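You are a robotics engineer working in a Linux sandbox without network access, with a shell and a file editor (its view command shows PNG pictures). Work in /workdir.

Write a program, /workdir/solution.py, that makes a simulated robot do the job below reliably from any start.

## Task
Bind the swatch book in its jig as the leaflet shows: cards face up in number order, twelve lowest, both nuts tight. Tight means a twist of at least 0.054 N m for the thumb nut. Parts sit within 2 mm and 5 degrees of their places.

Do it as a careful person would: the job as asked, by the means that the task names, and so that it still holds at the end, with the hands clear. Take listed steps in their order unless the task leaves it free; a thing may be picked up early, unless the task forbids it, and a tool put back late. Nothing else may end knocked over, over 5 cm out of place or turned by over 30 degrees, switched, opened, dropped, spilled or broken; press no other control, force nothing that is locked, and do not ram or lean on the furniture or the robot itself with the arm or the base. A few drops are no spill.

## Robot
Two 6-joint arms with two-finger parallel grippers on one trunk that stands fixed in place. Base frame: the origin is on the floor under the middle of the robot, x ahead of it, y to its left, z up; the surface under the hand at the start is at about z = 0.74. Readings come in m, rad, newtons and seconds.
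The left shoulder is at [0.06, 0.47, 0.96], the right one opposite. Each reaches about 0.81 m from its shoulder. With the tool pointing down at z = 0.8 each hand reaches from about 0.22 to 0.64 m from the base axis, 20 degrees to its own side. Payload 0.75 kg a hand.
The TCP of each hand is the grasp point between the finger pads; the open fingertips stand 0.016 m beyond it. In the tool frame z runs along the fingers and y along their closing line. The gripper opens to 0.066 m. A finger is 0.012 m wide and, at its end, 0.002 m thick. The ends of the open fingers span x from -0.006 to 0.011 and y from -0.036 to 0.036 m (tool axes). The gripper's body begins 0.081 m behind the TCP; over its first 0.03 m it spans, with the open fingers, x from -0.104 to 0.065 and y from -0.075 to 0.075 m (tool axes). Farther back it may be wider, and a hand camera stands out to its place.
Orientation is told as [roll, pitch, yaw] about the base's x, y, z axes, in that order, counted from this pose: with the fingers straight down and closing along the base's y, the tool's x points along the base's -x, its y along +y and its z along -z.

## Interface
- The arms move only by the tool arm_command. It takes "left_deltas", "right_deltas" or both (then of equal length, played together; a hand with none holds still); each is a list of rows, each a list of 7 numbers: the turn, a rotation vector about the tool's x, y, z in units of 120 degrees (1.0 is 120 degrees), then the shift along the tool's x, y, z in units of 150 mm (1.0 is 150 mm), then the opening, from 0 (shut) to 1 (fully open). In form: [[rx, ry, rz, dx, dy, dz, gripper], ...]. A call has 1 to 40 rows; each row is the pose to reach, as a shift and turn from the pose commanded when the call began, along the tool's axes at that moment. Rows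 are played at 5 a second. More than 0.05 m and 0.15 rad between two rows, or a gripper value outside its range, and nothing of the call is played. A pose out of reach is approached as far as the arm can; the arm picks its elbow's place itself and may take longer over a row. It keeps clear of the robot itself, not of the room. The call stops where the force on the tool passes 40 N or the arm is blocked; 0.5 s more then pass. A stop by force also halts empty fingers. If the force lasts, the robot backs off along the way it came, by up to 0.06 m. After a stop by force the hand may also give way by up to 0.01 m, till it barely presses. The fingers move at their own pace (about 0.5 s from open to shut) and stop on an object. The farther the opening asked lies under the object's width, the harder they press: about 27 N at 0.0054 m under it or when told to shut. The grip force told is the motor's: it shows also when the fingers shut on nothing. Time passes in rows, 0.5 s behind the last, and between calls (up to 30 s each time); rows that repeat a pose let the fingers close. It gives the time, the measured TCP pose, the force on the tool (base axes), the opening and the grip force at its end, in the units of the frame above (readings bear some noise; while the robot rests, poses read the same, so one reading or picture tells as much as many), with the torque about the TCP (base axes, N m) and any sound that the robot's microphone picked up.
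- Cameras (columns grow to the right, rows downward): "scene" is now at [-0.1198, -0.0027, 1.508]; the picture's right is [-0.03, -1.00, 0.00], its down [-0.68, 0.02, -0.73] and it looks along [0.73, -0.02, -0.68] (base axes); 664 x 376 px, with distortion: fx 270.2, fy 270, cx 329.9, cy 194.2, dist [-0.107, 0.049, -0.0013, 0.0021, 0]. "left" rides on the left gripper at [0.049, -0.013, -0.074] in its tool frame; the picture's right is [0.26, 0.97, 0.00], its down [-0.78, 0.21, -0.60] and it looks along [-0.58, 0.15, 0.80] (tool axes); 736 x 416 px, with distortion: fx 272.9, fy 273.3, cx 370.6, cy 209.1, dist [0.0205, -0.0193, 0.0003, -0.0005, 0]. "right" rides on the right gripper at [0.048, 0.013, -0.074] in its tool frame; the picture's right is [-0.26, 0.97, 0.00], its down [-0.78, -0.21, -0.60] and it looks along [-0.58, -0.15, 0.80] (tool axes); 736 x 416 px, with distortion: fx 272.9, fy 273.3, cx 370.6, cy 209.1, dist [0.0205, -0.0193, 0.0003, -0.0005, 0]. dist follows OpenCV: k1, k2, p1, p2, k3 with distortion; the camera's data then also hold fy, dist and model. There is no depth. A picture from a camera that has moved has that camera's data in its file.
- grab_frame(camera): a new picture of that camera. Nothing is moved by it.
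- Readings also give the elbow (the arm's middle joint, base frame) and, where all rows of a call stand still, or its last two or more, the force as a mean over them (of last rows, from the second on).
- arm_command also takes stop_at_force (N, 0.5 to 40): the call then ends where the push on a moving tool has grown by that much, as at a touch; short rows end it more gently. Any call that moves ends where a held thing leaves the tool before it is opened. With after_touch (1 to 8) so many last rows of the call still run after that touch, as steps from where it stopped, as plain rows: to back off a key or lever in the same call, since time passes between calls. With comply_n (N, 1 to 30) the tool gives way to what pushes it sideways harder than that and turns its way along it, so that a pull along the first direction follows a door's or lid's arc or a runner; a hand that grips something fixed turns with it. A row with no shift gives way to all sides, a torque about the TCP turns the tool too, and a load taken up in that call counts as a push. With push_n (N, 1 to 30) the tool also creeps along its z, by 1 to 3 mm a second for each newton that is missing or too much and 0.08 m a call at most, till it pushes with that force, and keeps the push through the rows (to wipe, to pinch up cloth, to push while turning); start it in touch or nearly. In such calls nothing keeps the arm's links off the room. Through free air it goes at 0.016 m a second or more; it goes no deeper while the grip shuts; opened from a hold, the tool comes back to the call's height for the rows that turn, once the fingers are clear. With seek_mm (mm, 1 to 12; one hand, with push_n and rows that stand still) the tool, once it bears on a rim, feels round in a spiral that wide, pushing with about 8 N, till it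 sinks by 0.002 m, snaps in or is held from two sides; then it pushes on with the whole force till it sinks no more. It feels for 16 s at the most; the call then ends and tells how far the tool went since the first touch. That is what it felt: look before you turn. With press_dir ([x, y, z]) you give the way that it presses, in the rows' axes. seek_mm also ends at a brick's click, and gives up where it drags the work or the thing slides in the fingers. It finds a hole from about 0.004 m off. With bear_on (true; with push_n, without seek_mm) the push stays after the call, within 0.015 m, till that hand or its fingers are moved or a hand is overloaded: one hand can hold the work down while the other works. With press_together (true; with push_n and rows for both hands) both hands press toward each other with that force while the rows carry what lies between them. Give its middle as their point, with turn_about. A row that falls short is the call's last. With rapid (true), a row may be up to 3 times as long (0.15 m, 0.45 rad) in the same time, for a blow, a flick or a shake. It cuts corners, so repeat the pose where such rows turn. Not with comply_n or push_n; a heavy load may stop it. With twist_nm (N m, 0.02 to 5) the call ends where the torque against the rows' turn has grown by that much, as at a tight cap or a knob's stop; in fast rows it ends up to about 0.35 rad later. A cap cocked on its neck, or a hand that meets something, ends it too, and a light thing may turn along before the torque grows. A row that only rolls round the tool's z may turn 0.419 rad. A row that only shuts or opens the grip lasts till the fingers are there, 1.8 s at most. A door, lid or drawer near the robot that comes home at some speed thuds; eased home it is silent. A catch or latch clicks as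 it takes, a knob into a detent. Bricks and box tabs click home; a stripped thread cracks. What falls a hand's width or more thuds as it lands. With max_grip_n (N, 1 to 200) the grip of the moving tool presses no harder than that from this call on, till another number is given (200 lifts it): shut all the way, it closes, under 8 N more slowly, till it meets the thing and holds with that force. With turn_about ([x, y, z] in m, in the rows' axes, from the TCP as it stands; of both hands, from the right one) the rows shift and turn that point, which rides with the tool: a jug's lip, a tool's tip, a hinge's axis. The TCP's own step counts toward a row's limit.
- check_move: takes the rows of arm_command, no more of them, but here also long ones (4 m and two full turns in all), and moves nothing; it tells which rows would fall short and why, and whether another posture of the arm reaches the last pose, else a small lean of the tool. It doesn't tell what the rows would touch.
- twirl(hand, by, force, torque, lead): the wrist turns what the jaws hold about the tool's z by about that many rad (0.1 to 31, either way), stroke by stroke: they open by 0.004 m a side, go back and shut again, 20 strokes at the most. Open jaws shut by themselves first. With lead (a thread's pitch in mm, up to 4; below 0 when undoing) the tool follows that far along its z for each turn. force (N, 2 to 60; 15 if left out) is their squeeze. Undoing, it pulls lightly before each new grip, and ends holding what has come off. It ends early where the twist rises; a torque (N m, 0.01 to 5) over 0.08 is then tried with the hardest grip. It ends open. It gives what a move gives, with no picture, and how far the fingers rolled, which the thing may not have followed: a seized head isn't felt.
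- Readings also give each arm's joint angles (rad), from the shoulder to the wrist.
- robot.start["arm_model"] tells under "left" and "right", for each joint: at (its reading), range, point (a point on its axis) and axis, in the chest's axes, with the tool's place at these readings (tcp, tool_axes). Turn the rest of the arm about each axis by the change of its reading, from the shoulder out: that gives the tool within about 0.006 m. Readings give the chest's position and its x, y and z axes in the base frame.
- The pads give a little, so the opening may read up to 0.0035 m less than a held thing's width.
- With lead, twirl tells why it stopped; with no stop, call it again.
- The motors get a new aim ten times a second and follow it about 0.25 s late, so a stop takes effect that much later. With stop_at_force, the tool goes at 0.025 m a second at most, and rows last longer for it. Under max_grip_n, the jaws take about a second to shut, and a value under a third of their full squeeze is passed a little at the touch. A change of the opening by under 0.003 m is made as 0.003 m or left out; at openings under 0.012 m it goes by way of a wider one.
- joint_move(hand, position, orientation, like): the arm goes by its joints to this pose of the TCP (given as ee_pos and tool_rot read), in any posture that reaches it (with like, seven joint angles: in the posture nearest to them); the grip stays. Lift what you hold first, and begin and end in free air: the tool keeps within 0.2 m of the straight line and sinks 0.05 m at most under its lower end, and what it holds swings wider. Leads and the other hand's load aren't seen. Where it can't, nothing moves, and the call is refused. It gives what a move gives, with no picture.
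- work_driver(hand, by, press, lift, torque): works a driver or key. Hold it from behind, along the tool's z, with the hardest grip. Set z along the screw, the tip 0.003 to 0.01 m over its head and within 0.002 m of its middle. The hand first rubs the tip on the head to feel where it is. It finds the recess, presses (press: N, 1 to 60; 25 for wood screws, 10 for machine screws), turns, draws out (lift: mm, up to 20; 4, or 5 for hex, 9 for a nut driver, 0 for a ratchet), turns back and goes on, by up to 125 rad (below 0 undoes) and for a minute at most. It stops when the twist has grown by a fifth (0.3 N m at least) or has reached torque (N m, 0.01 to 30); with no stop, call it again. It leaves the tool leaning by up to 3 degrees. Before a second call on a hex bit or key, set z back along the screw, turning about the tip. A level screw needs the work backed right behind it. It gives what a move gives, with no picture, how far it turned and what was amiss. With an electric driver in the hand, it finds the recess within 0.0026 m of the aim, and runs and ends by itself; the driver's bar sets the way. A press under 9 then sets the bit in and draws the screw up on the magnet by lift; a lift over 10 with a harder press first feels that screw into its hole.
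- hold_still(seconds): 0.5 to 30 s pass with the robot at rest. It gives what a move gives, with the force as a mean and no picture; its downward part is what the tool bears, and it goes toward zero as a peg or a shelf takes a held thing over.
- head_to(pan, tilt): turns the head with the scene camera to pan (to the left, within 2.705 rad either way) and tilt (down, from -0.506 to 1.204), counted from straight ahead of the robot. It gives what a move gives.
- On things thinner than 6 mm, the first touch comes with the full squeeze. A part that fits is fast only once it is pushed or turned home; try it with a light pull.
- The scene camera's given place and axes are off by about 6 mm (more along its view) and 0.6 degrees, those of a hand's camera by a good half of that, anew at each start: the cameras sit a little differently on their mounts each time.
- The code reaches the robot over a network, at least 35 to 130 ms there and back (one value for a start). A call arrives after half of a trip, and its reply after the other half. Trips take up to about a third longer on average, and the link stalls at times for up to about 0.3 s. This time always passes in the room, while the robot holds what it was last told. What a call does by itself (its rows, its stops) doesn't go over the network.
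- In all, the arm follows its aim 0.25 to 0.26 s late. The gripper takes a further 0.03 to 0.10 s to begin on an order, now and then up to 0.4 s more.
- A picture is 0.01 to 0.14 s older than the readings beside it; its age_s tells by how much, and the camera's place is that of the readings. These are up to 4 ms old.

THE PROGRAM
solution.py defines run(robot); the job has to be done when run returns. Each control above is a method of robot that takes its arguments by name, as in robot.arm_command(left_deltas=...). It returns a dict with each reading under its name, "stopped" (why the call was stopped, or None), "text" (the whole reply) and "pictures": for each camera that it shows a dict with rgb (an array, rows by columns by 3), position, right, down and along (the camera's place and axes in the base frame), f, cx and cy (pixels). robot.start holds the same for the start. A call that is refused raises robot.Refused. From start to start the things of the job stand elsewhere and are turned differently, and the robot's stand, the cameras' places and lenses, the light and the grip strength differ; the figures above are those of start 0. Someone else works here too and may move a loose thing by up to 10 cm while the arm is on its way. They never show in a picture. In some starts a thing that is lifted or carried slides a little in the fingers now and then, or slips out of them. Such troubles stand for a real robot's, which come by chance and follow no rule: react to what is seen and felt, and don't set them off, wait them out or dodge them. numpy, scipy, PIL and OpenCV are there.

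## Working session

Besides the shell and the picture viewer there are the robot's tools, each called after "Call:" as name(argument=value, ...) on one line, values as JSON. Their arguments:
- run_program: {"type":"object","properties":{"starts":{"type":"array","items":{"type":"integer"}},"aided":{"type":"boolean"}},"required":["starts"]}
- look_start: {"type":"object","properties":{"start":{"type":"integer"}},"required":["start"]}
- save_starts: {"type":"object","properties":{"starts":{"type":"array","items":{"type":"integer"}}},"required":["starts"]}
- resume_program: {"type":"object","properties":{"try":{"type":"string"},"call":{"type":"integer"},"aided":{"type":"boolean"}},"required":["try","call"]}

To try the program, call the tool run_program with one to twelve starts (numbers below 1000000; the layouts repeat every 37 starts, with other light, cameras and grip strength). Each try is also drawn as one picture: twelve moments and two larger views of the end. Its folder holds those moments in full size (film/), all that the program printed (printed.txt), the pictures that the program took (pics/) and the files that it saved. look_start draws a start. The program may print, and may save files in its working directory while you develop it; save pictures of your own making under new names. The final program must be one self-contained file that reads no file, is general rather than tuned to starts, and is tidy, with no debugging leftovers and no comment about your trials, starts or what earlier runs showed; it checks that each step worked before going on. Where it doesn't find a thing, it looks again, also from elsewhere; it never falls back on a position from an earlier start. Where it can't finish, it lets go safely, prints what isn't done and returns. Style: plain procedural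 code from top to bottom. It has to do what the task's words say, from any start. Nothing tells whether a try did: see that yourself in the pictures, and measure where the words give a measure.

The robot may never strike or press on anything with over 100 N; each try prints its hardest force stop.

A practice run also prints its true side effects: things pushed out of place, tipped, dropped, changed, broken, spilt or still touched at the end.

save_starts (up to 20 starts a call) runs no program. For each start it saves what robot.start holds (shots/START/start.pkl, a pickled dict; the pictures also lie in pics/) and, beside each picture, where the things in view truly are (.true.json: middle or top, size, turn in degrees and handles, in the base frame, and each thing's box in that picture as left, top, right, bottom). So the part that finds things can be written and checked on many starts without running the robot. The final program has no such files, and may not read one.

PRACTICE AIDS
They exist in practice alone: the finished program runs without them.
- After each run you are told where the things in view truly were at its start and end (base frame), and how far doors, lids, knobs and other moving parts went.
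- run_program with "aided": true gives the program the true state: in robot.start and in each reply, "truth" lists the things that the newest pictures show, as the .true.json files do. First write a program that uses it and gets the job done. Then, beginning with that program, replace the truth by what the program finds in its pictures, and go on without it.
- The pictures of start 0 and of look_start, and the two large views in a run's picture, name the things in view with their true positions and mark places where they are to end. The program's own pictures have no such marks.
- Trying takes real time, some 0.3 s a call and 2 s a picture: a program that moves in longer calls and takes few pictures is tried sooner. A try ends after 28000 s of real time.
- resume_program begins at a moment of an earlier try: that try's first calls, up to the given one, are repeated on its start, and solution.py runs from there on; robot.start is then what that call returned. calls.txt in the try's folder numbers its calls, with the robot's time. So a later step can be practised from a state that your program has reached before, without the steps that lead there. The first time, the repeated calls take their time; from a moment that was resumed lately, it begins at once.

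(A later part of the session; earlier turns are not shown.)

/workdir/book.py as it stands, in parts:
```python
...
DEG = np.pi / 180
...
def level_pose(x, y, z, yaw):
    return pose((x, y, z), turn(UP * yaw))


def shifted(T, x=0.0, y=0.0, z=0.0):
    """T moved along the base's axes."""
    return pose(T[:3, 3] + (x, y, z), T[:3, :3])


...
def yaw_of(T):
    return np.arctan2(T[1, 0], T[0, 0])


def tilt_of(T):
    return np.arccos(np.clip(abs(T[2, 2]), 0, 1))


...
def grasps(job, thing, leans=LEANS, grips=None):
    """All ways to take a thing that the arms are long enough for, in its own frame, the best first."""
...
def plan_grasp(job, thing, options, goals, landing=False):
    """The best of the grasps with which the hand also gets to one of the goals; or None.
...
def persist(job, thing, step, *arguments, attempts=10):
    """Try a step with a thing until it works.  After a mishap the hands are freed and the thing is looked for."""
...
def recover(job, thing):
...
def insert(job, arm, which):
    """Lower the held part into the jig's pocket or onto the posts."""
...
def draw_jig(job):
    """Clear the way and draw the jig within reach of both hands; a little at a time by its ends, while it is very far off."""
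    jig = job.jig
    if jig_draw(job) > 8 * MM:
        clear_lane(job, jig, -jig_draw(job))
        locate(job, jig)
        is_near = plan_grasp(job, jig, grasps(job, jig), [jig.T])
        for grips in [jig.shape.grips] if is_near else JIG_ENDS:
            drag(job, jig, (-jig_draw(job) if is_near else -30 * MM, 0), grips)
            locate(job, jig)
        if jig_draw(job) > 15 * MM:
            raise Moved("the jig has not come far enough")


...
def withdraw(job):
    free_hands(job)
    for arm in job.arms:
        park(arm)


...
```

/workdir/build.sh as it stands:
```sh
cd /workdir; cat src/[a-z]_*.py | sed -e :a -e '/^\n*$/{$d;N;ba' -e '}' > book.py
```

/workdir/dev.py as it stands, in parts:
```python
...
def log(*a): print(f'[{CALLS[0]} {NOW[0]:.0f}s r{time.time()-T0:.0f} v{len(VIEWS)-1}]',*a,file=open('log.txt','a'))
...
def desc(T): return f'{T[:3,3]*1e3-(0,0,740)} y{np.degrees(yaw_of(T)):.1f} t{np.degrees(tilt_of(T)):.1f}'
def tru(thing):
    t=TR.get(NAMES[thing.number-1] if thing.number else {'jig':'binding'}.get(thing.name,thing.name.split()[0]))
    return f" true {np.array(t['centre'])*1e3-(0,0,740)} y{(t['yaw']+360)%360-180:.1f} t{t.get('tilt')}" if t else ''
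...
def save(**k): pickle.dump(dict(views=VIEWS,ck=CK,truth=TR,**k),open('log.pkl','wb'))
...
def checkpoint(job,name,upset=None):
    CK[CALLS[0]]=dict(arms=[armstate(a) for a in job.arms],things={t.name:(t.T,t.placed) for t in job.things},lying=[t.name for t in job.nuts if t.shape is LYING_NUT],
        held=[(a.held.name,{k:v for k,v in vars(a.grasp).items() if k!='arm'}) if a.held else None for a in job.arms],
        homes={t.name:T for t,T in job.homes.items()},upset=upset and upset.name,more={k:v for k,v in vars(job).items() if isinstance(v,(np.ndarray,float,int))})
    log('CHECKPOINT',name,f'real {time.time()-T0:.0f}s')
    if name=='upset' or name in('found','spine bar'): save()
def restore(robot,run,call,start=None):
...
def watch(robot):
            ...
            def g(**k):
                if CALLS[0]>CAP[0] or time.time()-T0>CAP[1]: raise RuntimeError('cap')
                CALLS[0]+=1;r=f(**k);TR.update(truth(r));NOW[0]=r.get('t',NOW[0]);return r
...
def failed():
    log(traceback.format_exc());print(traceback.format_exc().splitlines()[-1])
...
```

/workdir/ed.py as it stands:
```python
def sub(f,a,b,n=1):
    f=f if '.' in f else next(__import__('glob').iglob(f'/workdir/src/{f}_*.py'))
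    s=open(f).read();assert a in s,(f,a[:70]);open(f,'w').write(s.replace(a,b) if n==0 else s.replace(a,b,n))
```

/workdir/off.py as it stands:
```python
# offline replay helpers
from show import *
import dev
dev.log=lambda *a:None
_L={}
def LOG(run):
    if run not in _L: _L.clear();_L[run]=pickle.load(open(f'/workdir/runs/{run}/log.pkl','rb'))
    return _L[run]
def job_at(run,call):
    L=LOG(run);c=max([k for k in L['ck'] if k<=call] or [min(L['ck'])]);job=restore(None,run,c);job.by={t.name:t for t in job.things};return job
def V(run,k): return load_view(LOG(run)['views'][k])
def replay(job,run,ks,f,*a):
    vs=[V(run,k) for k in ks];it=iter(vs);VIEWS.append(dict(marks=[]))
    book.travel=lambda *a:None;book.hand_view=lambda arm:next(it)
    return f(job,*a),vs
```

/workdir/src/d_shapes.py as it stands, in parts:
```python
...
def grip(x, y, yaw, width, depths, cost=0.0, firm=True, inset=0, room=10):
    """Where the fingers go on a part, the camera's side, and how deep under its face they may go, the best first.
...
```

```bash
cd /workdir && cat src/d_shapes.py && cat t33.py && cat res.sh main_dev.py
```

```text
# ---------------------------------------------------------------- the things of the job

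LENGTH, WIDTH, THICK = 130 * MM, 56 * MM, 3 * MM                # of cards and covers
HOLES = np.array([[54, 18, 0], [54, -18, 0]]) * MM
HOLE_RADIUS = 3.25 * MM
POST_HEIGHT, POST_RADIUS = 50 * MM, 2.5 * MM
BAR_THICK, NUT_HEIGHT, NUT_RADIUS = 4 * MM, 10 * MM, 7.5 * MM
JIG_BASE, JIG_BED, JIG_WALLS = 18 * MM, 10 * MM, 16 * MM        # the base's height, and heights over the base
BOARD_TOP, RAIL_TOP = TABLE + 6 * MM, TABLE + 14 * MM
ON_RAILS = RAIL_TOP + THICK

# Rectangles in a part's frame: x from, x to, y from, y to.
PLATE = np.array([-LENGTH, LENGTH, -WIDTH, WIDTH]) / 2
SWATCH = np.array([-37, 39, -23.2, 12.8]) * MM
COVER_PICTURE = np.array([-56.5, 0, -20.4, 20.4]) * MM
BAR_PLATE = np.array([-9, 9, -28, 28]) * MM
BAR_EDGE = np.array([-2, 2, -28, 28]) * MM
JIG_PLATE = np.array([-85, 85, -60, 60]) * MM
JIG_STRIPE = np.array([76, 81, -34, 34]) * MM


def inside(x, y, box, margin=0.0):
    return (x > box[0] - margin) & (x < box[1] + margin) & (y > box[2] - margin) & (y < box[3] + margin)


def hole_edges(holes):
    return np.vstack([ring_edge(hole, HOLE_RADIUS, 16) for hole in holes])


def nut_edges(eye):
    return [cylinder_edges(-UP * 0.3 * MM, NUT_RADIUS, NUT_HEIGHT - 0.6 * MM, eye, 32),
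            ring_edge(np.zeros(3), NUT_RADIUS - 0.5 * MM, 32), ring_edge(np.zeros(3), POST_RADIUS + 0.2 * MM, 16)]


def lying_nut_edges(eye):
    """The outline of a lying nut's round side; its faces mirror the room and hardly show."""
    angles = np.arctan2(eye[2] + NUT_RADIUS, eye[1]) + np.linspace(-80, 80, 9) * DEG
    arc = (NUT_RADIUS - 0.3 * MM) * np.stack([0 * angles, np.cos(angles), np.sin(angles)], 1) - UP * NUT_RADIUS
    corners = np.vstack([arc + (4.5 * MM, 0, 0), arc[::-1] - (4.5 * MM, 0, 0)])
    return [np.vstack([line_edge(a, b, 1 * MM) for a, b in zip(corners, np.roll(corners, -1, 0))])]


def post_edges(eye, posts=HOLES, stack=0.0):
    """The outline of the back cover's posts above a stack of that height."""
    height = POST_HEIGHT - 0.5 * MM
    return np.vstack([cylinder_edges(post + UP * height, POST_RADIUS, height - stack, eye, 12) for post in posts])


def stripe_edges(eye):
    """The outline of the jig's red stripe, as far as the wall beside it leaves it in sight."""
    edges, share = box_edges(*JIG_STRIPE, spacing=2 * MM), JIG_WALLS / max(eye[2], 2 * JIG_WALLS)
    shown_from = (73 * MM - eye[0] * share) / (1 - share)
    return edges[(edges[:, 0] > shown_from) & (shown_from < JIG_STRIPE[1] - 1.5 * MM)]


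def card_pattern(x, y):
    ink = inside(x, y, SWATCH) * np.interp(x, SWATCH[:2] * (1, -0.4), (0.3, 0.7))
    ink += 0.25 * inside(x, y, np.array([-61, -44, -14, 9]) * MM)
    return 0.4 + 0.6 * inside(x, y, PLATE) - ink, inside(x, y, PLATE, 7 * MM)


def jig_pattern(x, y):
    counts = inside(x, y, JIG_PLATE, 12 * MM) & ~inside(x, y, PLATE, 4 * MM)
    return 0.4 * inside(x, y, JIG_PLATE) + inside(x, y, JIG_STRIPE), counts


def bar_pattern(x, y):
    return inside(x, y, BAR_PLATE) * 1.0, inside(x, y, BAR_PLATE, 4 * MM) & (np.hypot(x, abs(y) - 18 * MM) > 4 * MM)


def nut_pattern(x, y):
    r = np.hypot(x, y)
    return (r < NUT_RADIUS) * np.where(r < 3 * MM, 0.6, 1.0), r < NUT_RADIUS + 6 * MM


def finger_shape(opening):
    edges = np.vstack([line_edge(b, a, 2 * MM) for a, b in FINGER_EDGES + (0, opening / 2, 0)])
    return Record(channels=["dark"], edges=lambda eye: [np.vstack([edges, flipped(edges) * (1, -1, 1, 1, -1, 1)])])


def posts_shape(posts, stack):
    return Record(channels=["colour"], edges=lambda eye: [post_edges(eye, posts, stack)])


def barred_posts_shape(posts, stack):
    """The bar on the posts, in the back cover's frame.  Brass hardly shows on brass, so its holes stand for them."""
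    def rims(eye):
        rings = [(post, ring_edge(post + UP * stack, HOLE_RADIUS, 40)) for post in posts]
        return np.vstack([ring[unit(ring[:, :2] - post[:2]) @ unit((eye - post)[:2]) > -0.35] for post, ring in rings])

    outline = box_edges(*BAR_PLATE + HOLES[0, 0] * np.array([1, 1, 0, 0]), z=stack)
    return Record(channels=["colour", "dark"], edges=lambda eye: [outline, rims(eye)])


def brass_share(view, T, box, tinge=-0.02):
    """How much of a rectangle looks like brass: yellow, or agleam with at least such a tinge of yellow."""
    brass, dark = (patch(view, name, T, box) for name in ("brass", "dark"))
    return ((brass > 0.25) | ((dark < 0.2) & (brass > tinge))).sum() / max(len(brass), 1)


def nut_brass(view, T):
    """How much a nut's face looks like brass about its hole; a white gleam must outshine what is around it."""
    around = np.percentile(np.r_[patch(view, "white", T, rectangle(0, 0, 44, 44)), 0], 75)
    ring = [rectangle(x, y, 3, 3) for x, y in ((5, 0), (0, 5), (-5, 0), (0, -5))]
    brass, dark, white = (np.hstack([patch(view, name, T, box) for box in ring]) for name in ("brass", "dark", "white"))
    agleam = ((dark < 0.2) & (brass > 0.1)) | ((dark < 0.3) & (brass > -0.02) & (white > around + 0.1))
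    return ((brass > 0.25) | agleam).sum() / max(len(brass), 1)


def lone_brass(view, T):
    """How much a lying nut's place looks like brass with none beside it."""
    middle = T @ pose(-UP * NUT_RADIUS)
    beside = [brass_share(view, middle, rectangle(14 * np.cos(yaw), 14 * np.sin(yaw), 5, 5)) for yaw in ALL_ROUND[::3]]
    return brass_share(view, middle, rectangle(0, 0, 7, 9), 0.1) * min(1.0, 1.15 - 1.5 * np.mean(beside))


def navy_share(view, T, box):
    navy = patch(view, "navy", T, box)
    return (navy > 0.15).sum() / max(len(navy), 1)


def corners_of(shape):
    return np.array([(x, y, z) for x in shape.box[:2] for y in shape.box[2:] for z in (0, -shape.thick)])


def rectangle(x, y, length, width):
    return np.array([x - length / 2, x + length / 2, y - width / 2, y + width / 2]) * MM


def grip(x, y, yaw, width, depths, cost=0.0, firm=True, inset=0, room=10):
    """Where the fingers go on a part, the camera's side, and how deep under its face they may go, the best first.

    Only a firm grip serves to put the part into the book.  The tips go on by the inset; room is how much wider they open.
    """
    return Record(at=np.array([x, y, 0.0]) * MM, yaw=yaw * DEG, width=width * MM, depths=np.array(depths) * MM, cost=cost,
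                  firm=firm, inset=inset * MM, opening=min((width + room) * MM, FULL_OPENING))


def turns(*yaws, pitches=(0,), depth=0.0):
    """Turns by some yaws and pitches about a point at a depth under a part's face."""
    return [level_pose(0, 0, -depth, yaw * DEG) @ pose(R=turn((0, pitch * DEG, 0))) @ pose(UP * depth)
            for yaw in yaws for pitch in pitches]


# A shape is found by its pattern (values, and where they count) in some channels, on a grid and at some yaws.  It is
# fitted by one set of edges for each of its channels, and known by its stuff.  Its tops are rectangles at some heights.
# A part is lined up by its marks, and may be put down after any of its turns.
ALL_ROUND = np.arange(0, 360, 15) * DEG
PLATE_GRIPS = [grip(x, 0, 0, 56, (6, 4.5, 3), abs(x - 25) / 40) for x in (25, 10, -5, -25)]
CARD = Record(
    pattern=card_pattern, found_in=["white"], radius=80 * MM, grid=4 * MM, yaws=ALL_ROUND, channels=["white"],
    edges=lambda eye: [np.vstack([box_edges(*PLATE), flipped(hole_edges(HOLES)),
                                  flipped(box_edges(*SWATCH, spacing=5 * MM))])],
    stuff=lambda view, T: 1.0, tops=[(0, PLATE)], box=PLATE, thick=THICK, marks=HOLES, turns=turns(0),
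    grips=PLATE_GRIPS, force=10)
FRONT = Record(
    pattern=lambda x, y: (1.0 * inside(x, y, PLATE) - inside(x, y, COVER_PICTURE), inside(x, y, PLATE, 7 * MM)),
    found_in=["only navy", "navy"], radius=80 * MM, grid=4 * MM, yaws=ALL_ROUND, channels=["navy", "white"],
    edges=lambda eye: [box_edges(*PLATE, eye=eye, depth=THICK), box_edges(*COVER_PICTURE)],
    stuff=lambda view, T: navy_share(view, T, rectangle(32, 0, 56, 50)), tops=[(0, PLATE)], box=PLATE,
    thick=THICK, marks=HOLES, turns=turns(0), grips=PLATE_GRIPS, force=10)
BACK = Record(
    pattern=lambda x, y: (1.0 * inside(x, y, PLATE), inside(x, y, PLATE, 10 * MM)),
    found_in=["only navy", "navy"], radius=84 * MM, grid=4 * MM, yaws=ALL_ROUND[:12], channels=["navy", "colour"],
    edges=lambda eye: [box_edges(*PLATE, eye=eye, depth=THICK), post_edges(eye)],
    stuff=lambda view, T: navy_share(view, T, 0.9 * PLATE) ** 2,
    tops=[(0, PLATE)] + [(z * MM, rectangle(54, y, 5, 5)) for y in (18, -18) for z in (20, 35, 50)],
    box=PLATE, thick=THICK, marks=np.array([(x, y, 0) for x in PLATE[:2] for y in PLATE[2:]]), turns=turns(0),
    grips=[grip(54, 0, yaw, 41, (-28, -36), 0, yaw == 0, 12, 22) for yaw in (0, 180)]
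    + [grip(54, y, yaw, 5, (-30, -38), 1.5, False, 12, 18) for y in (18, -18) for yaw in range(0, 360, 30)]
    + [grip(x, 0, yaw, 56, (6, 4.5, 3), 5 - x / 20, False) for x in (20, 5, -10, -25) for yaw in (0, 180)], force=20)
BAR = Record(
    pattern=bar_pattern, found_in=["brass", "dark"], radius=35 * MM, grid=2 * MM, yaws=ALL_ROUND[:12],
    channels=["colour", "colour"],
    edges=lambda eye: [box_edges(*BAR_PLATE, eye=eye, depth=BAR_THICK, spacing=2 * MM), hole_edges(HOLES * (0, 1, 0))],
    stuff=lambda view, T: brass_share(view, T, 0.85 * BAR_PLATE), tops=[(0, BAR_PLATE)], box=BAR_PLATE, thick=BAR_THICK,
    marks=HOLES * (0, 1, 0), turns=turns(0, 180),
    grips=[grip(0, y, yaw, 18, (5, 4, 2.5), abs(y) / 8, room=14) for y in (0, 10, -10, 20, -20) for yaw in (90, 270)]
    + [grip(0, 0, yaw, 56, (5, 4, 2.5), 1.5, False) for yaw in (0, 180)], force=20)
STANDING_BAR = Record(                          # the shut fingers go down beside it to push it over
    radius=35 * MM, channels=["colour"], edges=lambda eye: [box_edges(*BAR_EDGE, eye=eye, depth=18 * MM, spacing=2 * MM)],
    stuff=lambda view, T: brass_share(view, T, 0.85 * BAR_EDGE, 0.1), tops=[(0, BAR_EDGE)], box=BAR_EDGE, thick=18 * MM,
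    grips=[grip(x, 0, yaw, 0, (6,), room=0) for x in (13, -13) for yaw in (0, 90, 180, 270)])
NUT = Record(
    pattern=nut_pattern, found_in=["brass", "dark", "white"], radius=14 * MM, grid=1 * MM, yaws=[0.0],
    channels=["colour"] * 3, edges=nut_edges, stuff=nut_brass,
    tops=[(0, rectangle(0, 0, a, b)) for a, b in ((14, 6), (11, 11), (6, 14))], box=rectangle(0, 0, 14, 14),
    thick=NUT_HEIGHT, marks=np.zeros((1, 3)), turns=turns(*range(0, 360, 45)),
    grips=[grip(0, 0, yaw, 14, (7.5, 6, 4.5), room=14) for yaw in range(0, 360, 20)], force=15)
LYING_NUT = Record(                             # it is put down so steeply that it tips onto its face
    radius=14 * MM, channels=["colour"], edges=lying_nut_edges, tops=[(0, rectangle(0, 0, 10, 12))],
    stuff=lone_brass, box=rectangle(0, 0, 10, 14), thick=2 * NUT_RADIUS,
    turns=turns(*range(0, 360, 45), pitches=(65, -65), depth=NUT_RADIUS),
    grips=[grip(0, 0, yaw, 14, (12.5,), room=14) for yaw in (0, 180)]
    + [grip(0, 0, yaw, 10, (10,), 3) for yaw in (90, 270)], force=15)
JIG = Record(
    pattern=jig_pattern, found_in=["red"], radius=120 * MM, grid=4 * MM, yaws=np.arange(0, 360, 10) * DEG,
    channels=["red", "red"], edges=lambda eye: [box_edges(*JIG_PLATE, eye=eye, depth=JIG_BASE), stripe_edges(eye)],
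    stuff=lambda view, T: 1.0, box=JIG_PLATE, thick=JIG_BASE,
    tops=[(0, JIG_PLATE), (JIG_BED, rectangle(0, 0, 130, 48))]
    + [(JIG_WALLS, rectangle(x, 0, 5, 68)) for x in (69.5, -69.5)]
    + [(JIG_WALLS, rectangle(x, y, 14, 4)) for x in (60, -60) for y in (32, -32)],
    grips=[grip(x, 0, yaw, 48, (-1.5,), abs(x) / 30, room=18) for x in (0, 20, -20, 35, -35) for yaw in (0, 180)],
    force=200)
BOOK_GRIPS = [grip(25, 0, yaw, 56, (42, 34)) for yaw in (0, 180)]      # on the front cover, down to the back cover
JIG_ENDS = [[grip(x, 0, yaw, 5, (-11.5,), room=18) for yaw in (90, 270)] for x in (69.5, -69.5)]     # on its two walls
JIG_PUSHES = [grip(0, 72, 90, 60, (10,), room=0)]   # both fingers in front of the jig
SLOTS = np.array([150, 82]) * MM                # from card to card on a board
RAILS = [(x + side * 45, y) for x in (75, -75) for y in (123, 41, -41, -123) for side in (1, -1)]
SHORT_RAILS = [(x, y) for x, y in RAILS if y < 100] + [(53, 123), (97, 123)]     # of the board with the covers
LEAFLET = Record(tops=[(z * MM, rectangle(0, -z / 4 - 50, 340, 100)) for z in (40, 80, 120, 160, 240)], radius=0.25)


def board_shape(rails):
    box = rectangle(0, 0, 300, 322)
    return Record(
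        tops=[(0, box)] + [(RAIL_TOP - BOARD_TOP, rectangle(x, y, 8, 44)) for x, y in rails], box=box, radius=0.23,
        channels=["red"], edges=lambda eye: [box_edges(*box, eye=eye, depth=BOARD_TOP - TABLE, spacing=6 * MM)],
        grips=[grip(x, y, yaw, 8, (-2,), abs(x) / 30, room=18) for x, y in rails for yaw in (90, 270)], force=200)


from off import *
for run,call,ks in(('040_start164',1284,(276,277)),('040_start172',1071,(195,196)),('040_start164',863,(222,223))):
    job=job_at(run,call);st,vs=replay(job,run,ks,book.step_to_seat);c=job.front
    print(run,st[:3]*1e3,st[3:]/DEG,rides_up(c.T),desc(c.T))
    g=plan_grasp(job,c,grasps(job,c,grips=BOOK_GRIPS),[nudged(c.T,st)]);print(g and (g.arm.side,g.total,g.depth,g.opening,tilt_of(g.hand)/DEG))
job=job_at('040_start197',167);j=job.jig;T0=j.T
for x in(.6,.62,.635):
  for y in(-.09,-.04,.01):
    j.T=level_pose(x,y,T0[2,3],yaw_of(T0));print(x,y,[(g.arm.side[0],round(g.total,1),round(tilt_of(g.hand)/DEG)) if (g:=plan_grasp(job,j,grasps(job,j,grips=gr),[shifted(j.T,-.03)])) else None for gr in [None]+JIG_ENDS])
sh build.sh; sed "s/^RESUME=None/RESUME=('$1',$2)/" main_dev.py > solution.py
import sys,os
sys.path.insert(0,'/workdir')
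from dev import *
RESUME=None
def run(robot):
    watch(robot);job=restore(robot,*RESUME) if RESUME else make_job(robot)
    try:
        if not RESUME:
            persist(job,None,find_things,attempts=2);checkpoint(job,'found')
        elif job.upset: recover(job,job.upset)
        if not job.back.placed:
            persist(job,job.jig,draw_jig,attempts=8);checkpoint(job,'drawn')
        for part in job.parts:
            if not part.placed:
                persist(job,part,fit_part,part);checkpoint(job,part.name)
            if part.shape in (BAR,NUT) and not(part is not job.nuts[1] and job.parts[job.parts.index(part)+1].placed):
                persist(job,job.jig,square_book,part,attempts=3);checkpoint(job,'squared')
        for thing in job.homes:
            persist(job,thing,push_back,thing,attempts=3);checkpoint(job,'back '+thing.name)
        persist(job,None,withdraw,attempts=3);log('DONE');print('DONE')
    except Exception:
        failed()
        try: withdraw(job)
        except Exception: pass
    finally:
        save()
```

```bash
cd /workdir && python - <<'E'
from ed import sub
sub('d','''BOOK_GRIPS = [grip(25, 0, yaw, 56, (42, 34)) for yaw in (0, 180)]      # on the front cover, down to the back cover
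JIG_ENDS = [[grip(x, 0, yaw, 5, (-11.5,), room=18) for yaw in (90, 270)] for x in (69.5, -69.5)]     # on its two walls
''','''BOOK_GRIPS = [grip(25, 0, yaw, 56, (depth,), 42 - depth) for depth in (42, 34) for yaw in (0, 180)]    # from the front cover
JIG_ENDS = [[grip(x, y, yaw, 5, (-11.5,), y / 20, room=18) for y in (0, 12, 22) for yaw in (90, 270)]
            for x in (69.5, -69.5)]             # on the pocket's two end walls
''')
E
sh build.sh; cat > t34.py <<'E'
from off import *
job=job_at('040_start197',167);j=job.jig;T0=j.T
print(desc(T0),[desc(b.T) for b in job.boards])
for x in(.58,.6,.62,.635):
  for y in(-.09,-.04,.01,.06):
    j.T=level_pose(x,y,T0[2,3],yaw_of(T0));print(x,y,[(g.arm.side[0],round(g.total,1),round(tilt_of(g.hand)/DEG),round(g.hand[1,3]*1e3)) if (g:=plan_grasp(job,j,grasps(job,j,grips=gr),[shifted(j.T,-.03)])) else None for gr in [None]+JIG_ENDS])
E
time python t34.py; cat src/b_arm.py
```

```text
[618.06 -53.78  17.62] y88.7 t0.1 ['[525.28 210.59   6.  ] y84.3 t0.0', '[ 526.88 -347.35    6.  ] y88.3 t0.0']
0.58 -0.09 [('r', np.float64(3.6), 30, 0), ('r', np.float64(6.0), 45, 20), ('r', np.float64(0.5), 15, 1)]
0.58 -0.04 [('r', np.float64(5.4), 35, 0), ('l', np.float64(4.8), 40, 19), ('r', np.float64(1.4), 25, 3)]
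0.58 0.01 [None, ('l', np.float64(2.3), 30, 5), ('r', np.float64(3.3), 35, 18)]
0.58 0.06 [('l', np.float64(5.1), 30, 0), ('l', np.float64(0.9), 20, 2), ('r', np.float64(6.7), 45, 20)]
0.6 -0.09 [('r', np.float64(5.1), 30, 0), ('r', np.float64(7.5), 50, 22), ('r', np.float64(0.9), 20, 2)]
0.6 -0.04 [None, ('l', np.float64(6.0), 45, 20), ('r', np.float64(2.0), 30, 5)]
0.6 0.01 [None, ('l', np.float64(3.1), 35, 6), ('r', np.float64(4.3), 40, 19)]
0.6 0.06 [None, ('l', np.float64(1.4), 25, 3), None]
0.62 -0.09 [None, None, ('r', np.float64(1.4), 25, 3)]
0.62 -0.04 [None, ('l', np.float64(7.4), 50, 22), ('r', np.float64(2.9), 35, 6)]
0.62 0.01 [None, ('l', np.float64(4.0), 40, 19), ('r', np.float64(5.4), 40, 19)]
0.62 0.06 [None, ('l', np.float64(2.1), 30, 5), None]
0.635 -0.09 [None, None, ('r', np.float64(1.9), 30, 5)]
0.635 -0.04 [None, None, ('r', np.float64(3.6), 40, 7)]
0.635 0.01 [None, ('l', np.float64(4.9), 40, 19), ('r', np.float64(6.4), 45, 20)]
0.635 0.06 [None, ('l', np.float64(2.7), 35, 6), None]
# ---------------------------------------------------------------- the arms

JOINTS = [0, 1, 3, 4, 5, 6]                     # the third of the seven readings is no joint
FINGERS_DOWN = np.diag([1.0, -1.0, -1.0])       # tool axes at yaw 0
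WRIST = 0.2                                     # from the wrist's centre to the TCP
REACH = 0.592                                   # from the shoulder to the wrist's centre, elbow still bent
STRAIGHT_ARM = 0.604
FULL_OPENING = 0.066
TIP = np.array([3.5, 0.0, 15.5]) * MM           # middle between the fingertips, tool frame
NUT_AXIS = np.array([2.5, 0.0, 15.5]) * MM      # where the axis of a held nut passes between them
FREE_AIR = TABLE + 0.1                          # over the posts and nuts of the book in its jig


def read_pose(reply, side):
    R = Rotation.from_euler("xyz", reply[side + "_tool_rot"]).as_matrix() @ np.diag([-1.0, 1.0, -1.0])
    return pose(reply[side + "_ee_pos"], R)


def camera_pose(picture):
    axes = np.stack([picture["right"], picture["down"], picture["along"]], 1)
    return pose(picture["position"], Rotation.from_matrix(axes).as_matrix())


def make_arm(robot, side):
    start = robot.start
    model, chest = start["arm_model"][side], np.array(start["chest position"])
    arm = Record(robot=robot, side=side, home=np.array(model["at"])[JOINTS],
                 limits=np.array(model["range"])[JOINTS], points=np.array(model["point"])[JOINTS] + chest,
                 axes=unit(np.array(model["axis"])[JOINTS]),
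                 tool=pose(model["tcp"] + chest, Rotation.from_matrix(np.array(model["tool_axes"]).T).as_matrix()),
                 aim=read_pose(start, side), grip=FULL_OPENING, held=None, in_hand=None, adrift=False, shortfalls=[])
    arm.shoulder = arm.points[1]
    arm.nominal_mount = inv(arm.aim) @ camera_pose(start["pictures"][side])
    set_errors(arm, np.zeros(18))
    # A joint rests at its aim minus bias, and short of that by slack; both are learnt on the way.
    arm.bias, arm.slack = np.array([[0, -0.4, 0.3, 0, -0.2, 0], [0.3, 0.7, 0.55, 0.2, 0.25, 0.3]]) * DEG
    arm.rest = arm.bias.copy()
    take_reading(arm, start)
    return arm


def set_errors(arm, errors):
    """Take on 18 corrections: of the arm's footing, of its joints' zeros and of its camera's mount."""
    arm.footing = nudged(pose(arm.shoulder), errors[:6]) @ pose(-arm.shoulder)
    arm.errors, arm.zeros = errors, errors[6:12]
    arm.mount = nudged(arm.nominal_mount, errors[12:])


def forward(arm, q):
    """The tool's pose at joint angles q, and the Jacobian there."""
    T, axes, points = np.eye(4), np.empty((6, 3)), np.empty((6, 3))
    for k in range(6):
        axes[k], points[k] = T[:3, :3] @ arm.axes[k], T[:3, :3] @ arm.points[k] + T[:3, 3]
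        R = turn(arm.axes[k] * (q[k] - arm.home[k]))
        T = T @ pose(arm.points[k] - R @ arm.points[k], R)
    T = T @ arm.tool
    return T, np.vstack([np.cross(axes, T[:3, 3] - points).T, axes.T])


def inverse(arm, T, q, zeros=0.0):
    """The joint angles near q that give pose T, or come closest to it."""
    for _ in range(25):
        now, J = forward(arm, q + zeros)
        miss = difference(T, now)
        if np.abs(miss).max() < 1e-5:
            break
        step = np.linalg.solve(J.T @ J + 1e-6 * np.eye(6), J.T @ miss)
        q = np.clip(q + step / max(1.0, np.abs(step).max() / 0.4), *arm.limits.T + [[0.012], [-0.012]])
    return q


def true_pose(arm, q):
    return arm.footing @ forward(arm, q + arm.zeros)[0]


def joints_for(arm, T, q):
    """The joint angles near q that truly put the hand at T, or as close to it as the straight arm gets."""
    T = inv(arm.footing) @ T
    away = wrist_centre(T) - arm.shoulder
    return inverse(arm, shifted(T, *unit(away) * min(0.0, STRAIGHT_ARM - norm(away))), q, arm.zeros)


def take_reading(arm, reply):
    arm.q = inverse(arm, read_pose(reply, arm.side), np.array(reply[arm.side + "_joint angles"])[JOINTS])
    arm.T = true_pose(arm, arm.q)
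    arm.opening = reply[arm.side + "_opening"]
    arm.reply = reply


def wrist_centre(T):
    return T[:3, 3] - WRIST * T[:3, 2]


def stretch(arm, T):
    return norm(wrist_centre(T) - arm.shoulder)


def hand_pose(tips, yaw, lean=(0, 0, 0)):
    """The pose with the fingertips at a point, the camera on the side of yaw, then leant by a turn vector."""
    R = turn(lean) @ turn(UP * yaw) @ FINGERS_DOWN
    return pose(np.asarray(tips) - R @ TIP, R)


def roll_and_lean(arm, T):
    """A hand pose as the wrist's roll away from its middle position, and the lean."""
    lean = turn_onto(-UP, T[:3, 2])
    return wrap(yaw_of(turn(-lean) @ T[:3, :3]) - facing_yaw(arm, wrist_centre(T))), lean


def facing_yaw(arm, point):
    """The yaw at which the hand has its camera toward its shoulder."""
    return np.arctan2(*(arm.shoulder - point)[1::-1])


def too_near(T):
    """Would the gripper meet the robot's body?"""
    x, _, z = apply(T, [(0, 0, -0.09), (-0.104, 0, -0.16)]).T
    return np.any((x < (0.25, 0.175)) & (z < TABLE + 0.23))


def leant_into_reach(arm, T, pivot):
    """T leant about a point as far as it takes to reach it."""
    axis = np.array([0, 1.0, 0]) if too_near(T) else unit(np.cross(pivot - arm.shoulder, UP))
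    for angle in np.arange(0, 56, 2) * DEG:
        leant = pose(pivot, turn(axis * angle)) @ pose(-pivot) @ T
        if stretch(arm, leant) <= REACH - 0.02 and not too_near(leant):
            break
    return leant


def way_between(arm, A, B, step):
    """Poses on a straight way from A to B.  The hand rolls the way round that its wrist allows."""
    (roll_a, lean_a), (roll_b, lean_b) = roll_and_lean(arm, A), roll_and_lean(arm, B)
    yaw_a, yaw_b = (yaw_of(turn(-lean) @ T[:3, :3]) for lean, T in ((lean_a, A), (lean_b, B)))
    swing = roll_b - roll_a + wrap(yaw_b - yaw_a - roll_b + roll_a)
    tips_a, tips_b = apply(A, TIP), apply(B, TIP)
    count = int(max(norm(tips_b - tips_a) / step, np.hypot(swing, norm(lean_b - lean_a)) / 0.09)) + 1
    return [hand_pose(tips_a + t * (tips_b - tips_a), yaw_a + t * swing, lean_a + t * (lean_b - lean_a))
            for t in np.arange(1, count + 1) / count]


def lose_aim(arm):
    """Estimate the commanded pose after the robot has changed it."""
    arm.aim, arm.adrift = forward(arm, arm.q + arm.bias)[0], True


def renew_aim(arm):
    """In free air, command the aim outright, so that it is known exactly again."""
    angles = Rotation.from_matrix(arm.aim[:3, :3] @ np.diag([-1.0, 1.0, -1.0])).as_euler("xyz")
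    with contextlib.suppress(arm.robot.Refused):
        take_reading(arm, arm.robot.joint_move(hand=arm.side, position=arm.aim[:3, 3].tolist(), orientation=angles.tolist(),
                                               like=np.insert(arm.q, 2, 0.0).tolist()))
        arm.adrift = False


def command(arm, aims, **options):
    """Command the aims, one to a row, and tell if all of them were in reach."""
    for first in range(0, len(aims), 40):
        part = aims[first:first + 40]
        steps = [inv(arm.aim) @ aim for aim in part]
        rows = [[*map(float, np.r_[turn_vector(S[:3, :3]) / (120 * DEG), S[:3, 3] / 0.15]), arm.grip / FULL_OPENING]
                for S in steps]
        try:
            reply = arm.robot.arm_command(**{arm.side + "_deltas": rows}, **options)
        except arm.robot.Refused as refusal:
            raise Trouble(f"the {arm.side} arm refuses a move: {refusal}") from None
        take_reading(arm, reply)
        arm.aim = part[-1]
        if reply["stopped"] or "out of reach" in reply["text"]:
            lose_aim(arm)
            if reply["stopped"]:
                raise Trouble(reply["stopped"].split(";")[0])
            return False
    return True


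def play(arm, way):
    """Command a way of joint angles, with rows put between those that are too far apart."""
    aims = [arm.aim]
    for q in way:
        last, step = aims[-1], difference(forward(arm, q)[0], aims[-1])
        count = int(max(norm(step[:3]) / 0.045, norm(step[3:]) / 0.14)) + 1
        aims += [nudged(last, step * k / count) for k in range(1, count + 1)]
    return command(arm, aims[1:])


def joint_way(arm, goals, step):
    """Joint angles along straight ways through the goals."""
    way, T = [arm.q], arm.T
    for goal in goals:
        for waypoint in way_between(arm, T, goal, step):
            way.append(joints_for(arm, waypoint, way[-1]))
        T = goal
    return way[1:]


def move(arm, *goals, step=0.03):
    """Go briskly through the goals, as far as they are in reach.  The hand ends some millimetres off."""
    play(arm, [q + arm.bias for q in joint_way(arm, goals, step)])


def creep(arm, goal, step=2.5 * MM, free=True):
    """Go slowly to a goal, leading each joint by what friction holds it back.  Moves in free air teach that lead."""
    way = joint_way(arm, [goal], step)
    sense = np.tanh((way[-1] - arm.q) / (0.07 * DEG))
    if not play(arm, [q + arm.bias + arm.slack * sense for q in way]):
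        arm.shortfalls.append(wrist_centre(goal))
        raise Trouble(f"the {arm.side} arm falls short")
    if free:
        lag = np.clip(way[-1] - arm.q, -0.6 * DEG, 0.6 * DEG)
        arm.bias = np.clip(arm.bias + 0.28 * lag, -1.5 * DEG, 1.5 * DEG)
        arm.slack = np.clip(arm.slack + 0.22 * lag * sense, 0.1 * DEG, 1.3 * DEG)


def off_by(goal, T, points=TIP, weights=1.0):
    """How far points of something at T are from where the goal has them."""
    return norm((apply(goal, points) - apply(T, points)) * weights, axis=-1).max()


def settle(arm, goal, tolerance=1.5 * MM, points=TIP, tries=6):
    """Creep until the readings have the hand at the goal.  The height counts for less, and late tries may be less exact."""
    for count in range(tries + 8):
        creep(arm, goal)
        if off_by(goal, arm.T, points, (1, 1, 0.4)) < tolerance * (1 + 0.12 * max(0, count + 3 - tries)):
            return


def lower(arm, goal, step=2.5 * MM):
    """Creep down to a goal at which the hand may touch something, and press a little if it falls short."""
    creep(arm, goal, step, free=False)
    short = arm.T[2, 3] - goal[2, 3]
    if short > 0.7 * MM:
        creep(arm, shifted(goal, z=-min(short, 2.5 * MM)), free=False)


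def set_grip(arm, opening, force=200):
    arm.grip = float(np.clip(opening, 0, FULL_OPENING))
    command(arm, [arm.aim], max_grip_n=force)


def wrist_roll(arm):
    """How far the last joint has rolled the hand about its own z."""
    return arm.q[5] * np.sign(arm.axes[5] @ arm.tool[:3, 2])


def roll(arm, angle, about=NUT_AXIS):
    """Roll the hand along its own z about a point, and give the twist that the wrist then holds."""
    count = int(abs(angle) / 0.41) + 1
    command(arm, [arm.aim @ pose(about, turn(UP * angle * k / count)) @ pose(-about) for k in range(1, count + 1)])
    return -np.dot(arm.reply[arm.side + "_ft_torque"], arm.T[:3, 2])


def learn_rest(arm, weight):
    """A roll shakes the other joints loose from their friction: note how far from their aims they have come to rest."""
    arm.rest += weight * (inverse(arm, arm.aim, arm.q) - arm.q - arm.rest)


def relax(arm):
    """Command the aim at which a roll leaves the hand where it is."""
    play(arm, [arm.q + arm.rest])


def roll_back(arm, angle):
    """Roll the empty hand back to an angle, after a stroke the other way."""
    learn_rest(arm, 0.35)
    relax(arm)
    roll(arm, angle - wrist_roll(arm))
    learn_rest(arm, 0.45)


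def over(hand, height):
    """A hand pose raised in the plane between its fingers."""
    return shifted(hand, *height * unit(UP - hand[2, 1] * hand[:3, 1]))


def aloft(T):
    """T raised until the fingertips pass over everything."""
    return shifted(T, z=max(0.0, FREE_AIR - apply(T, TIP)[2]))


def choose_opening(arm, opening):
    """Set the opening for the next moves, once the fingers are clear of whatever is still between them."""
    if abs(opening - arm.grip) > 1 * MM and apply(arm.T, TIP)[2] < FREE_AIR - 5 * MM:
        move(arm, aloft(arm.T))
    arm.grip = opening


def park(arm):
    """Draw the hand up and out of the way of the other arm."""
    rest = hand_pose((0.3, arm.shoulder[1], 0.95), np.pi)
    if norm(rest[:3, 3] - arm.T[:3, 3]) > 0.03:
        move(arm, aloft(arm.T), rest, step=0.04)


def travel(job, arm, goal):
    """Bring a hand to a pose, with the other arm parked.  An empty hand goes high; a load goes no higher than it must."""
    for other in job.arms:
        if other is not arm:
            park(other)
    if arm.adrift and not arm.held:
        move(arm, aloft(arm.T))
        renew_aim(arm)
    if arm.held:
        way = [arm.T] + way_between(arm, arm.T, goal, 0.03)
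        levels = np.array([T[2, 3] + headroom(job, arm, T, 25 * MM) + 20 * MM for T in way])
        move(arm, *[shifted(T, z=max(0.0, levels[max(k - 1, 0):k + 2].max() - T[2, 3])) for k, T in enumerate(way)], goal,
             step=0.04)
    else:
        move(arm, aloft(arm.T), aloft(goal), goal)


real	0m4.606s
user	0m3.961s
sys	0m0.205s
```

```bash
cd /workdir && python - <<'E'
from ed import sub
sub('j','''        for grips in [jig.shape.grips] if is_near else JIG_ENDS:
''','''        for grips in [jig.shape.grips] if is_near else JIG_ENDS[::1 if jig.T[1, 3] < 0 else -1]:
''')
sub('j','''    """Clear the way and draw the jig within reach of both hands; a little at a time by its ends, while it is very far off."""
''','''    """Clear the way and draw the jig within reach of both hands.  From very far off it is walked in by its two ends."""
''')
E
awk 'length>124{print FILENAME": "$0}' src/*.py; grep -E "CHECKPOINT|TROUBLE" runs/040_start197/log.txt | head; cat dev.py
```

```text
src/d_shapes.py: BOOK_GRIPS = [grip(25, 0, yaw, 56, (depth,), 42 - depth) for depth in (42, 34) for yaw in (0, 180)]    # from the front cover
src/i_book.py:     """See that the book lies on the jig's bed.  Before and after the nuts it is centred; before them, squeezed in any case."""
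[114 220s r186 v53] CHECKPOINT found real 186s
[124 244s r199 v55] TROUBLE the fingers have missed the jig; trying again
[124 244s r199 v55] CHECKPOINT upset real 199s
[159 309s r247 v65] TROUBLE there is no way to take the jig; trying again
[159 309s r247 v65] CHECKPOINT upset real 247s
[167 325s r257 v69] TROUBLE there is no way to take the jig; trying again
[167 325s r257 v69] CHECKPOINT upset real 257s
# dev hooks: record views, compare with truth, checkpoints
import sys,pickle,time,copy,traceback,inspect
sys.path.insert(0,'/workdir')
import book
from book import *
np.set_printoptions(precision=2,suppress=True,linewidth=200)
NAMES='lemon ochre orange scarlet rose violet ultramarine turquoise sap burnt slate lamp'.split()
CAP=[2600,14000];VIEWS=[];TAG=[''];CALLS=[0];TR={};NOW=[0.0];CK={};T0=time.time()
def log(*a): print(f'[{CALLS[0]} {NOW[0]:.0f}s r{time.time()-T0:.0f} v{len(VIEWS)-1}]',*a,file=open('log.txt','a'))
def hook(name):
    def deco(f):
        old=getattr(book,name);new=lambda *a,**k:f(old,*a,**k);setattr(book,name,new);globals()[name]=new;return new
    return deco
@hook('hand_view')
def _(old,arm):
    v=old(arm)
    VIEWS.append(dict(side=arm.side,q=arm.q,T=v.T,tool=arm.T,opening=arm.opening,lens={k:x for k,x in v.lens.items() if k!='rgb'},png=cv2.imencode('.png',v.lens['rgb'])[1],free=cv2.imencode('.png',v.free)[1],t=arm.reply['t'],tag=inspect.stack()[2].function,marks=[]))
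    return v
SH={k:getattr(book,k) for k in'CARD FRONT BACK BAR NUT LYING_NUT JIG STANDING_BAR'.split()}
def shname(s): return next(k for k,v in SH.items() if v is s)
def desc(T): return f'{T[:3,3]*1e3-(0,0,740)} y{np.degrees(yaw_of(T)):.1f} t{np.degrees(tilt_of(T)):.1f}'
def tru(thing):
    t=TR.get(NAMES[thing.number-1] if thing.number else {'jig':'binding'}.get(thing.name,thing.name.split()[0]))
    return f" true {np.array(t['centre'])*1e3-(0,0,740)} y{(t['yaw']+360)%360-180:.1f} t{t.get('tilt')}" if t else ''
BEST=[None]
@hook('fit_thing')
def _(old,job,views,thing,*a,**k):
    f=old(job,views,thing,*a,**k)
    if BEST[0] is None or f.score>=BEST[0].score: BEST[0]=f
    return f
def best(thing):
    f=BEST[0];BEST[0]=None
    if f is None: return 'none'
    VIEWS[-1]['marks'].append((shname(f.shape),f.T));return f's{f.score:.2f}/{f.support:.2f}/{f.seen:.2f}'+' LYING'*(f.shape is LYING_NUT)+' STANDING'*(f.shape is STANDING_BAR)
@hook('sight')
def _(old,job,view,thing):
    BEST[0]=None;was=thing.T;r=old(job,view,thing);log('sight',thing.name,r,best(thing),desc(thing.T),'d',(thing.T-was)[:3,3]*1e3,tru(thing),swatch_colour(view,thing.T) if thing.number else '');return r
@hook('close_look')
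def _(old,job,thing,*a):
    BEST[0]=None;r=old(job,thing,*a);log('close',thing.name,f'{r:.2f}',best(thing),desc(thing.T) if r else a[0][:3,3],tru(thing));return r
@hook('fit_in_hand')
def _(old,job,arm):
    BEST[0]=None;was=arm.in_hand
    try: return old(job,arm)
    finally: d=difference(arm.in_hand,was);log('inhand',best(arm.held),'d',d[:3]*1e3,np.degrees(d[3:]),f'open {arm.opening*1e3:.1f} F{arm.reply[arm.side+"_gripper_force"]}')
@hook('sight_posts')
def _(old,job,view):
    was=job.back.T;EF.clear();r=old(job,view);VIEWS[-1]['marks'].append((stack_height(job),job.back.T));P=free_posts(job).mean(0)
    log('posts',r,'d',(apply(job.back.T,P)-apply(was,P))*1e3,f'y{np.degrees(yaw_of(job.back.T)):.1f} z{job.back.T[2,3]*1e3-740:.1f}',' '.join(f'{f.support:.2f}/{f.seen:.1f}' for f in EF));return r
EF=[]
@hook('fit_edges')
def _(old,*a,**k):
    f=old(*a,**k);EF.append(f);del EF[:-5];return f
@hook('turn_nut')
def _(old,arm,nut,angle,tw):
    n=len(tw);z=arm.T[2,3]
    try: r=old(arm,nut,angle,tw);return r
    finally: log(f'turn seat {angle*1e3-740:.1f} idle {np.median(tw[:n]):.3f}',np.array(tw[n:]),f'nut {desc(nut.T)} tips {z*1e3-755.5:.1f}->{arm.T[2,3]*1e3-755.5:.1f} xy',(apply(arm.T,NUT_AXIS)[:2]-nut.T[:2,3])*1e3,f'open {arm.opening*1e3:.1f} F{arm.reply[arm.side+"_gripper_force"]}')
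@hook('grip_nut')
def _(old,job,arm,nut,level):
    BEST[0]=None;was=nut.T;old(job,arm,nut,level);log('gripnut',best(nut),'d',(nut.T-was)[:3,3]*1e3,'in tool',(apply(inv(arm.T),nut.T[:3,3])-NUT_AXIS)[:2]*1e3)
@hook('roll')
def _(old,arm,a,*b):
    z=arm.T[2,3];r=old(arm,a,*b)
    if arm.held: log(f'roll {a:.1f} twist {r:.2f} dz {(arm.T[2,3]-z)*1e3:.1f} nut',desc(arm.T@arm.in_hand))
    return r
@hook('roll_back')
def _(old,arm,a):
    T=arm.T;old(arm,a);log('rollback drift',(apply(arm.T,NUT_AXIS)-apply(T,NUT_AXIS))*1e3,'rest',arm.rest/DEG,'bias',arm.bias/DEG)
@hook('comes_along')
def _(old,job,arm):
    T=arm.T;r=old(job,arm);log('PULL',r,(arm.T-T)[:3,3]*1e3);return r
@hook('step_to_seat')
def _(old,job):
    r=old(job);log('POCKET',r[:3]*1e3,r[3:]/DEG,'UP'*int(rides_up(job.front.T)),tru(job.front),tru(job.jig));return r
@hook('shove')
def _(old,arm,way):
    r=old(arm,way);log('shove',np.array(way)*1e3,r*1e3);return r
@hook('lose_aim')
def _(old,arm):
    log('ADRIFT',arm.side,inspect.stack()[4].function,inspect.stack()[5].function,desc(arm.T),str(arm.reply.get('stopped') or arm.reply.get('text'))[:100].replace('\n',' '));old(arm)
CR=[]
@hook('creep')
def _(old,arm,goal,*a,**k):
    old(arm,goal,*a,**k);CR.append((arm.T,(arm.q-joints_for(arm,goal,arm.q))/DEG))
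@hook('settle')
def _(old,arm,goal,tol=1.5e-3,points=TIP,tries=6):
    c=CALLS[0];CR.clear();r=old(arm,goal,tol,points,tries)
    if len(CR)>8: log('slow',arm.side,' '.join(f'{off_by(goal,T,points,(1,1,.4))*1e3:.1f}' for T,q in CR),'q',np.array([q for T,q in CR]).round(2).tolist(),'slack',arm.slack/DEG)
    if tol<1.3e-3: log(f'settle {CALLS[0]-c} calls',(apply(arm.T,points)-apply(goal,points)).reshape(-1,3).mean(0)*1e3)
    return r
@hook('lower')
def _(old,arm,goal,*a):
    c=CALLS[0];old(arm,goal,*a)
    log(f'lower {CALLS[0]-c}',(apply(arm.T,TIP)-apply(goal,TIP))*1e3)
def said(*a):
    print(*a);log('TROUBLE',*a)
book.print=said
@hook('recover')
def _(old,job,thing):
    checkpoint(job,'upset',thing);old(job,thing)
@hook('reach_for')
def _(old,job,thing,g):
    log('TAKE',thing.name,g.arm.side,f'cost{getattr(g,"total",0):.1f} lean{np.degrees(tilt_of(g.hand)):.0f} at',apply(g.hand,TIP)*1e3,f'w{getattr(g,"width",0)*1e3:.0f} o{g.opening*1e3:.0f}');old(job,thing,g)
def save(**k): pickle.dump(dict(views=VIEWS,ck=CK,truth=TR,**k),open('log.pkl','wb'))
def load_view(d):
    v=make_view(dict(d['lens'],rgb=cv2.imdecode(d['png'],1)),d['T']);v.free=cv2.imdecode(d['free'],0);v.tool=d['tool'];v.q=d['q'];v.opening=d['opening'];v.side=d['side'];v.tag=d.get('tag');v.marks=d.get('marks',[]);return v
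def truth(r): return {t['name'].split()[0]:t for t in r.get('truth',[])}
def armstate(arm): return {k:copy.deepcopy(v) for k,v in vars(arm).items() if k not in('robot','reply','held','grasp','sightings','fingers')}
def checkpoint(job,name,upset=None):
    CK[CALLS[0]]=dict(arms=[armstate(a) for a in job.arms],things={t.name:(t.T,t.placed) for t in job.things},lying=[t.name for t in job.nuts if t.shape is LYING_NUT],
        held=[(a.held.name,{k:v for k,v in vars(a.grasp).items() if k!='arm'}) if a.held else None for a in job.arms],
        homes={t.name:T for t,T in job.homes.items()},upset=upset and upset.name,more={k:v for k,v in vars(job).items() if isinstance(v,(np.ndarray,float,int))})
    log('CHECKPOINT',name,f'real {time.time()-T0:.0f}s')
    if name=='upset' or name in('found','spine bar'): save()
def restore(robot,run,call,start=None):
    c=pickle.load(open(f'/workdir/runs/{run}/log.pkl','rb'))['ck'][call]
    r=Record(start=pickle.load(open('/workdir/shots/0/start.pkl','rb')));job=make_job(r);by={t.name:t for t in job.things}
    for a,s,h in zip(job.arms,c['arms'],c['held']):
        vars(a).update(s);a.robot=robot;a.reply={'t':0,a.side+'_gripper_force':0}
        if h: a.held=by[h[0]];a.grasp=Record(arm=a,**h[1])
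    for n,(T,p) in c['things'].items(): by[n].T,by[n].placed=T,p
    for n in c.get('lying',[]): by[n].shape=LYING_NUT
    job.homes={by[n]:T for n,T in c.get('homes',{}).items()};job.upset=by.get(c.get('upset'));vars(job).update(c['more']);CALLS[0]=call
    return job
def watch(robot):
    TR.update(truth(robot.start))
    for name in'arm_command grab_frame twirl hold_still joint_move'.split():
        def w(f):
            def g(**k):
                if CALLS[0]>CAP[0] or time.time()-T0>CAP[1]: raise RuntimeError('cap')
                CALLS[0]+=1;r=f(**k);TR.update(truth(r));NOW[0]=r.get('t',NOW[0]);return r
            return g
        setattr(robot,name,w(getattr(robot,name)))

def failed():
    log(traceback.format_exc());print(traceback.format_exc().splitlines()[-1])
@hook('locate_board')
def _(old,job,b):
    was=b.T;old(job,b);log('BOARD',b.name,(b.T-was)[:2,3]*1e3,f'{(yaw_of(b.T)-yaw_of(was))/DEG:.1f}')
@hook('survey')
def _(old,arms):
    r=old(arms);a,b=({s.card for s in arm.sightings} for arm in arms);log('SURVEY',len(r),'common',len(a&b));return r
```

```bash
cd /workdir && python - <<'E'
from ed import sub
sub('d','''BOOK_GRIPS = [grip(25, 0, yaw, 56, (depth,), 42 - depth) for depth in (42, 34) for yaw in (0, 180)]    # from the front cover
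''','''BOOK_GRIPS = [grip(25, 0, yaw, 56, (depth,), 42 - depth) for depth in (42, 34) for yaw in (0, 180)]     # by the front cover
''')
sub('i','''    """See that the book lies on the jig's bed.  Before and after the nuts it is centred; before them, squeezed in any case."""
''','''    """See that the book lies on the jig's bed.  Before the nuts it is squeezed flush; then and after them it is centred."""
''')
E
awk 'length>124{print FILENAME": "$0}' src/*.py; sh build.sh; grep -E "CHECKPOINT" runs/040_start164/log.txt | tail -5
cat > main_two.py <<'E'
import sys,os
sys.path.insert(0,'/workdir')
from dev import *
def run(robot):
    watch(robot)
    try:
        if robot.start['t']<600:
            job=restore(robot,'040_start197',159);recover(job,job.upset)
            persist(job,job.jig,draw_jig,attempts=8);checkpoint(job,'drawn');log(desc(job.jig.T),tru(job.jig))
            persist(job,job.back,fit_part,job.back);checkpoint(job,'back')
        else:
            job=restore(robot,'040_start164',1284)
            persist(job,job.jig,square_book,job.nuts[1],attempts=3);checkpoint(job,'squared')
        for thing in job.homes:
            persist(job,thing,push_back,thing,attempts=3);checkpoint(job,'back '+thing.name)
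        persist(job,None,withdraw,attempts=3);log('DONE');print('DONE')
    except Exception:
        failed()
        try: withdraw(job)
        except Exception: pass
    finally:
        save()
E
cp main_two.py solution.py
```

```text
[1084 1701s r2388 v252] CHECKPOINT first nut real 2388s
[1087 1712s r2397 v253] CHECKPOINT upset real 2397s
[1284 1979s r3202 v275] CHECKPOINT second nut real 3202s
[1291 2003s r3216 v278] CHECKPOINT upset real 3216s
[1301 2029s r3236 v283] CHECKPOINT upset real 3236s
```

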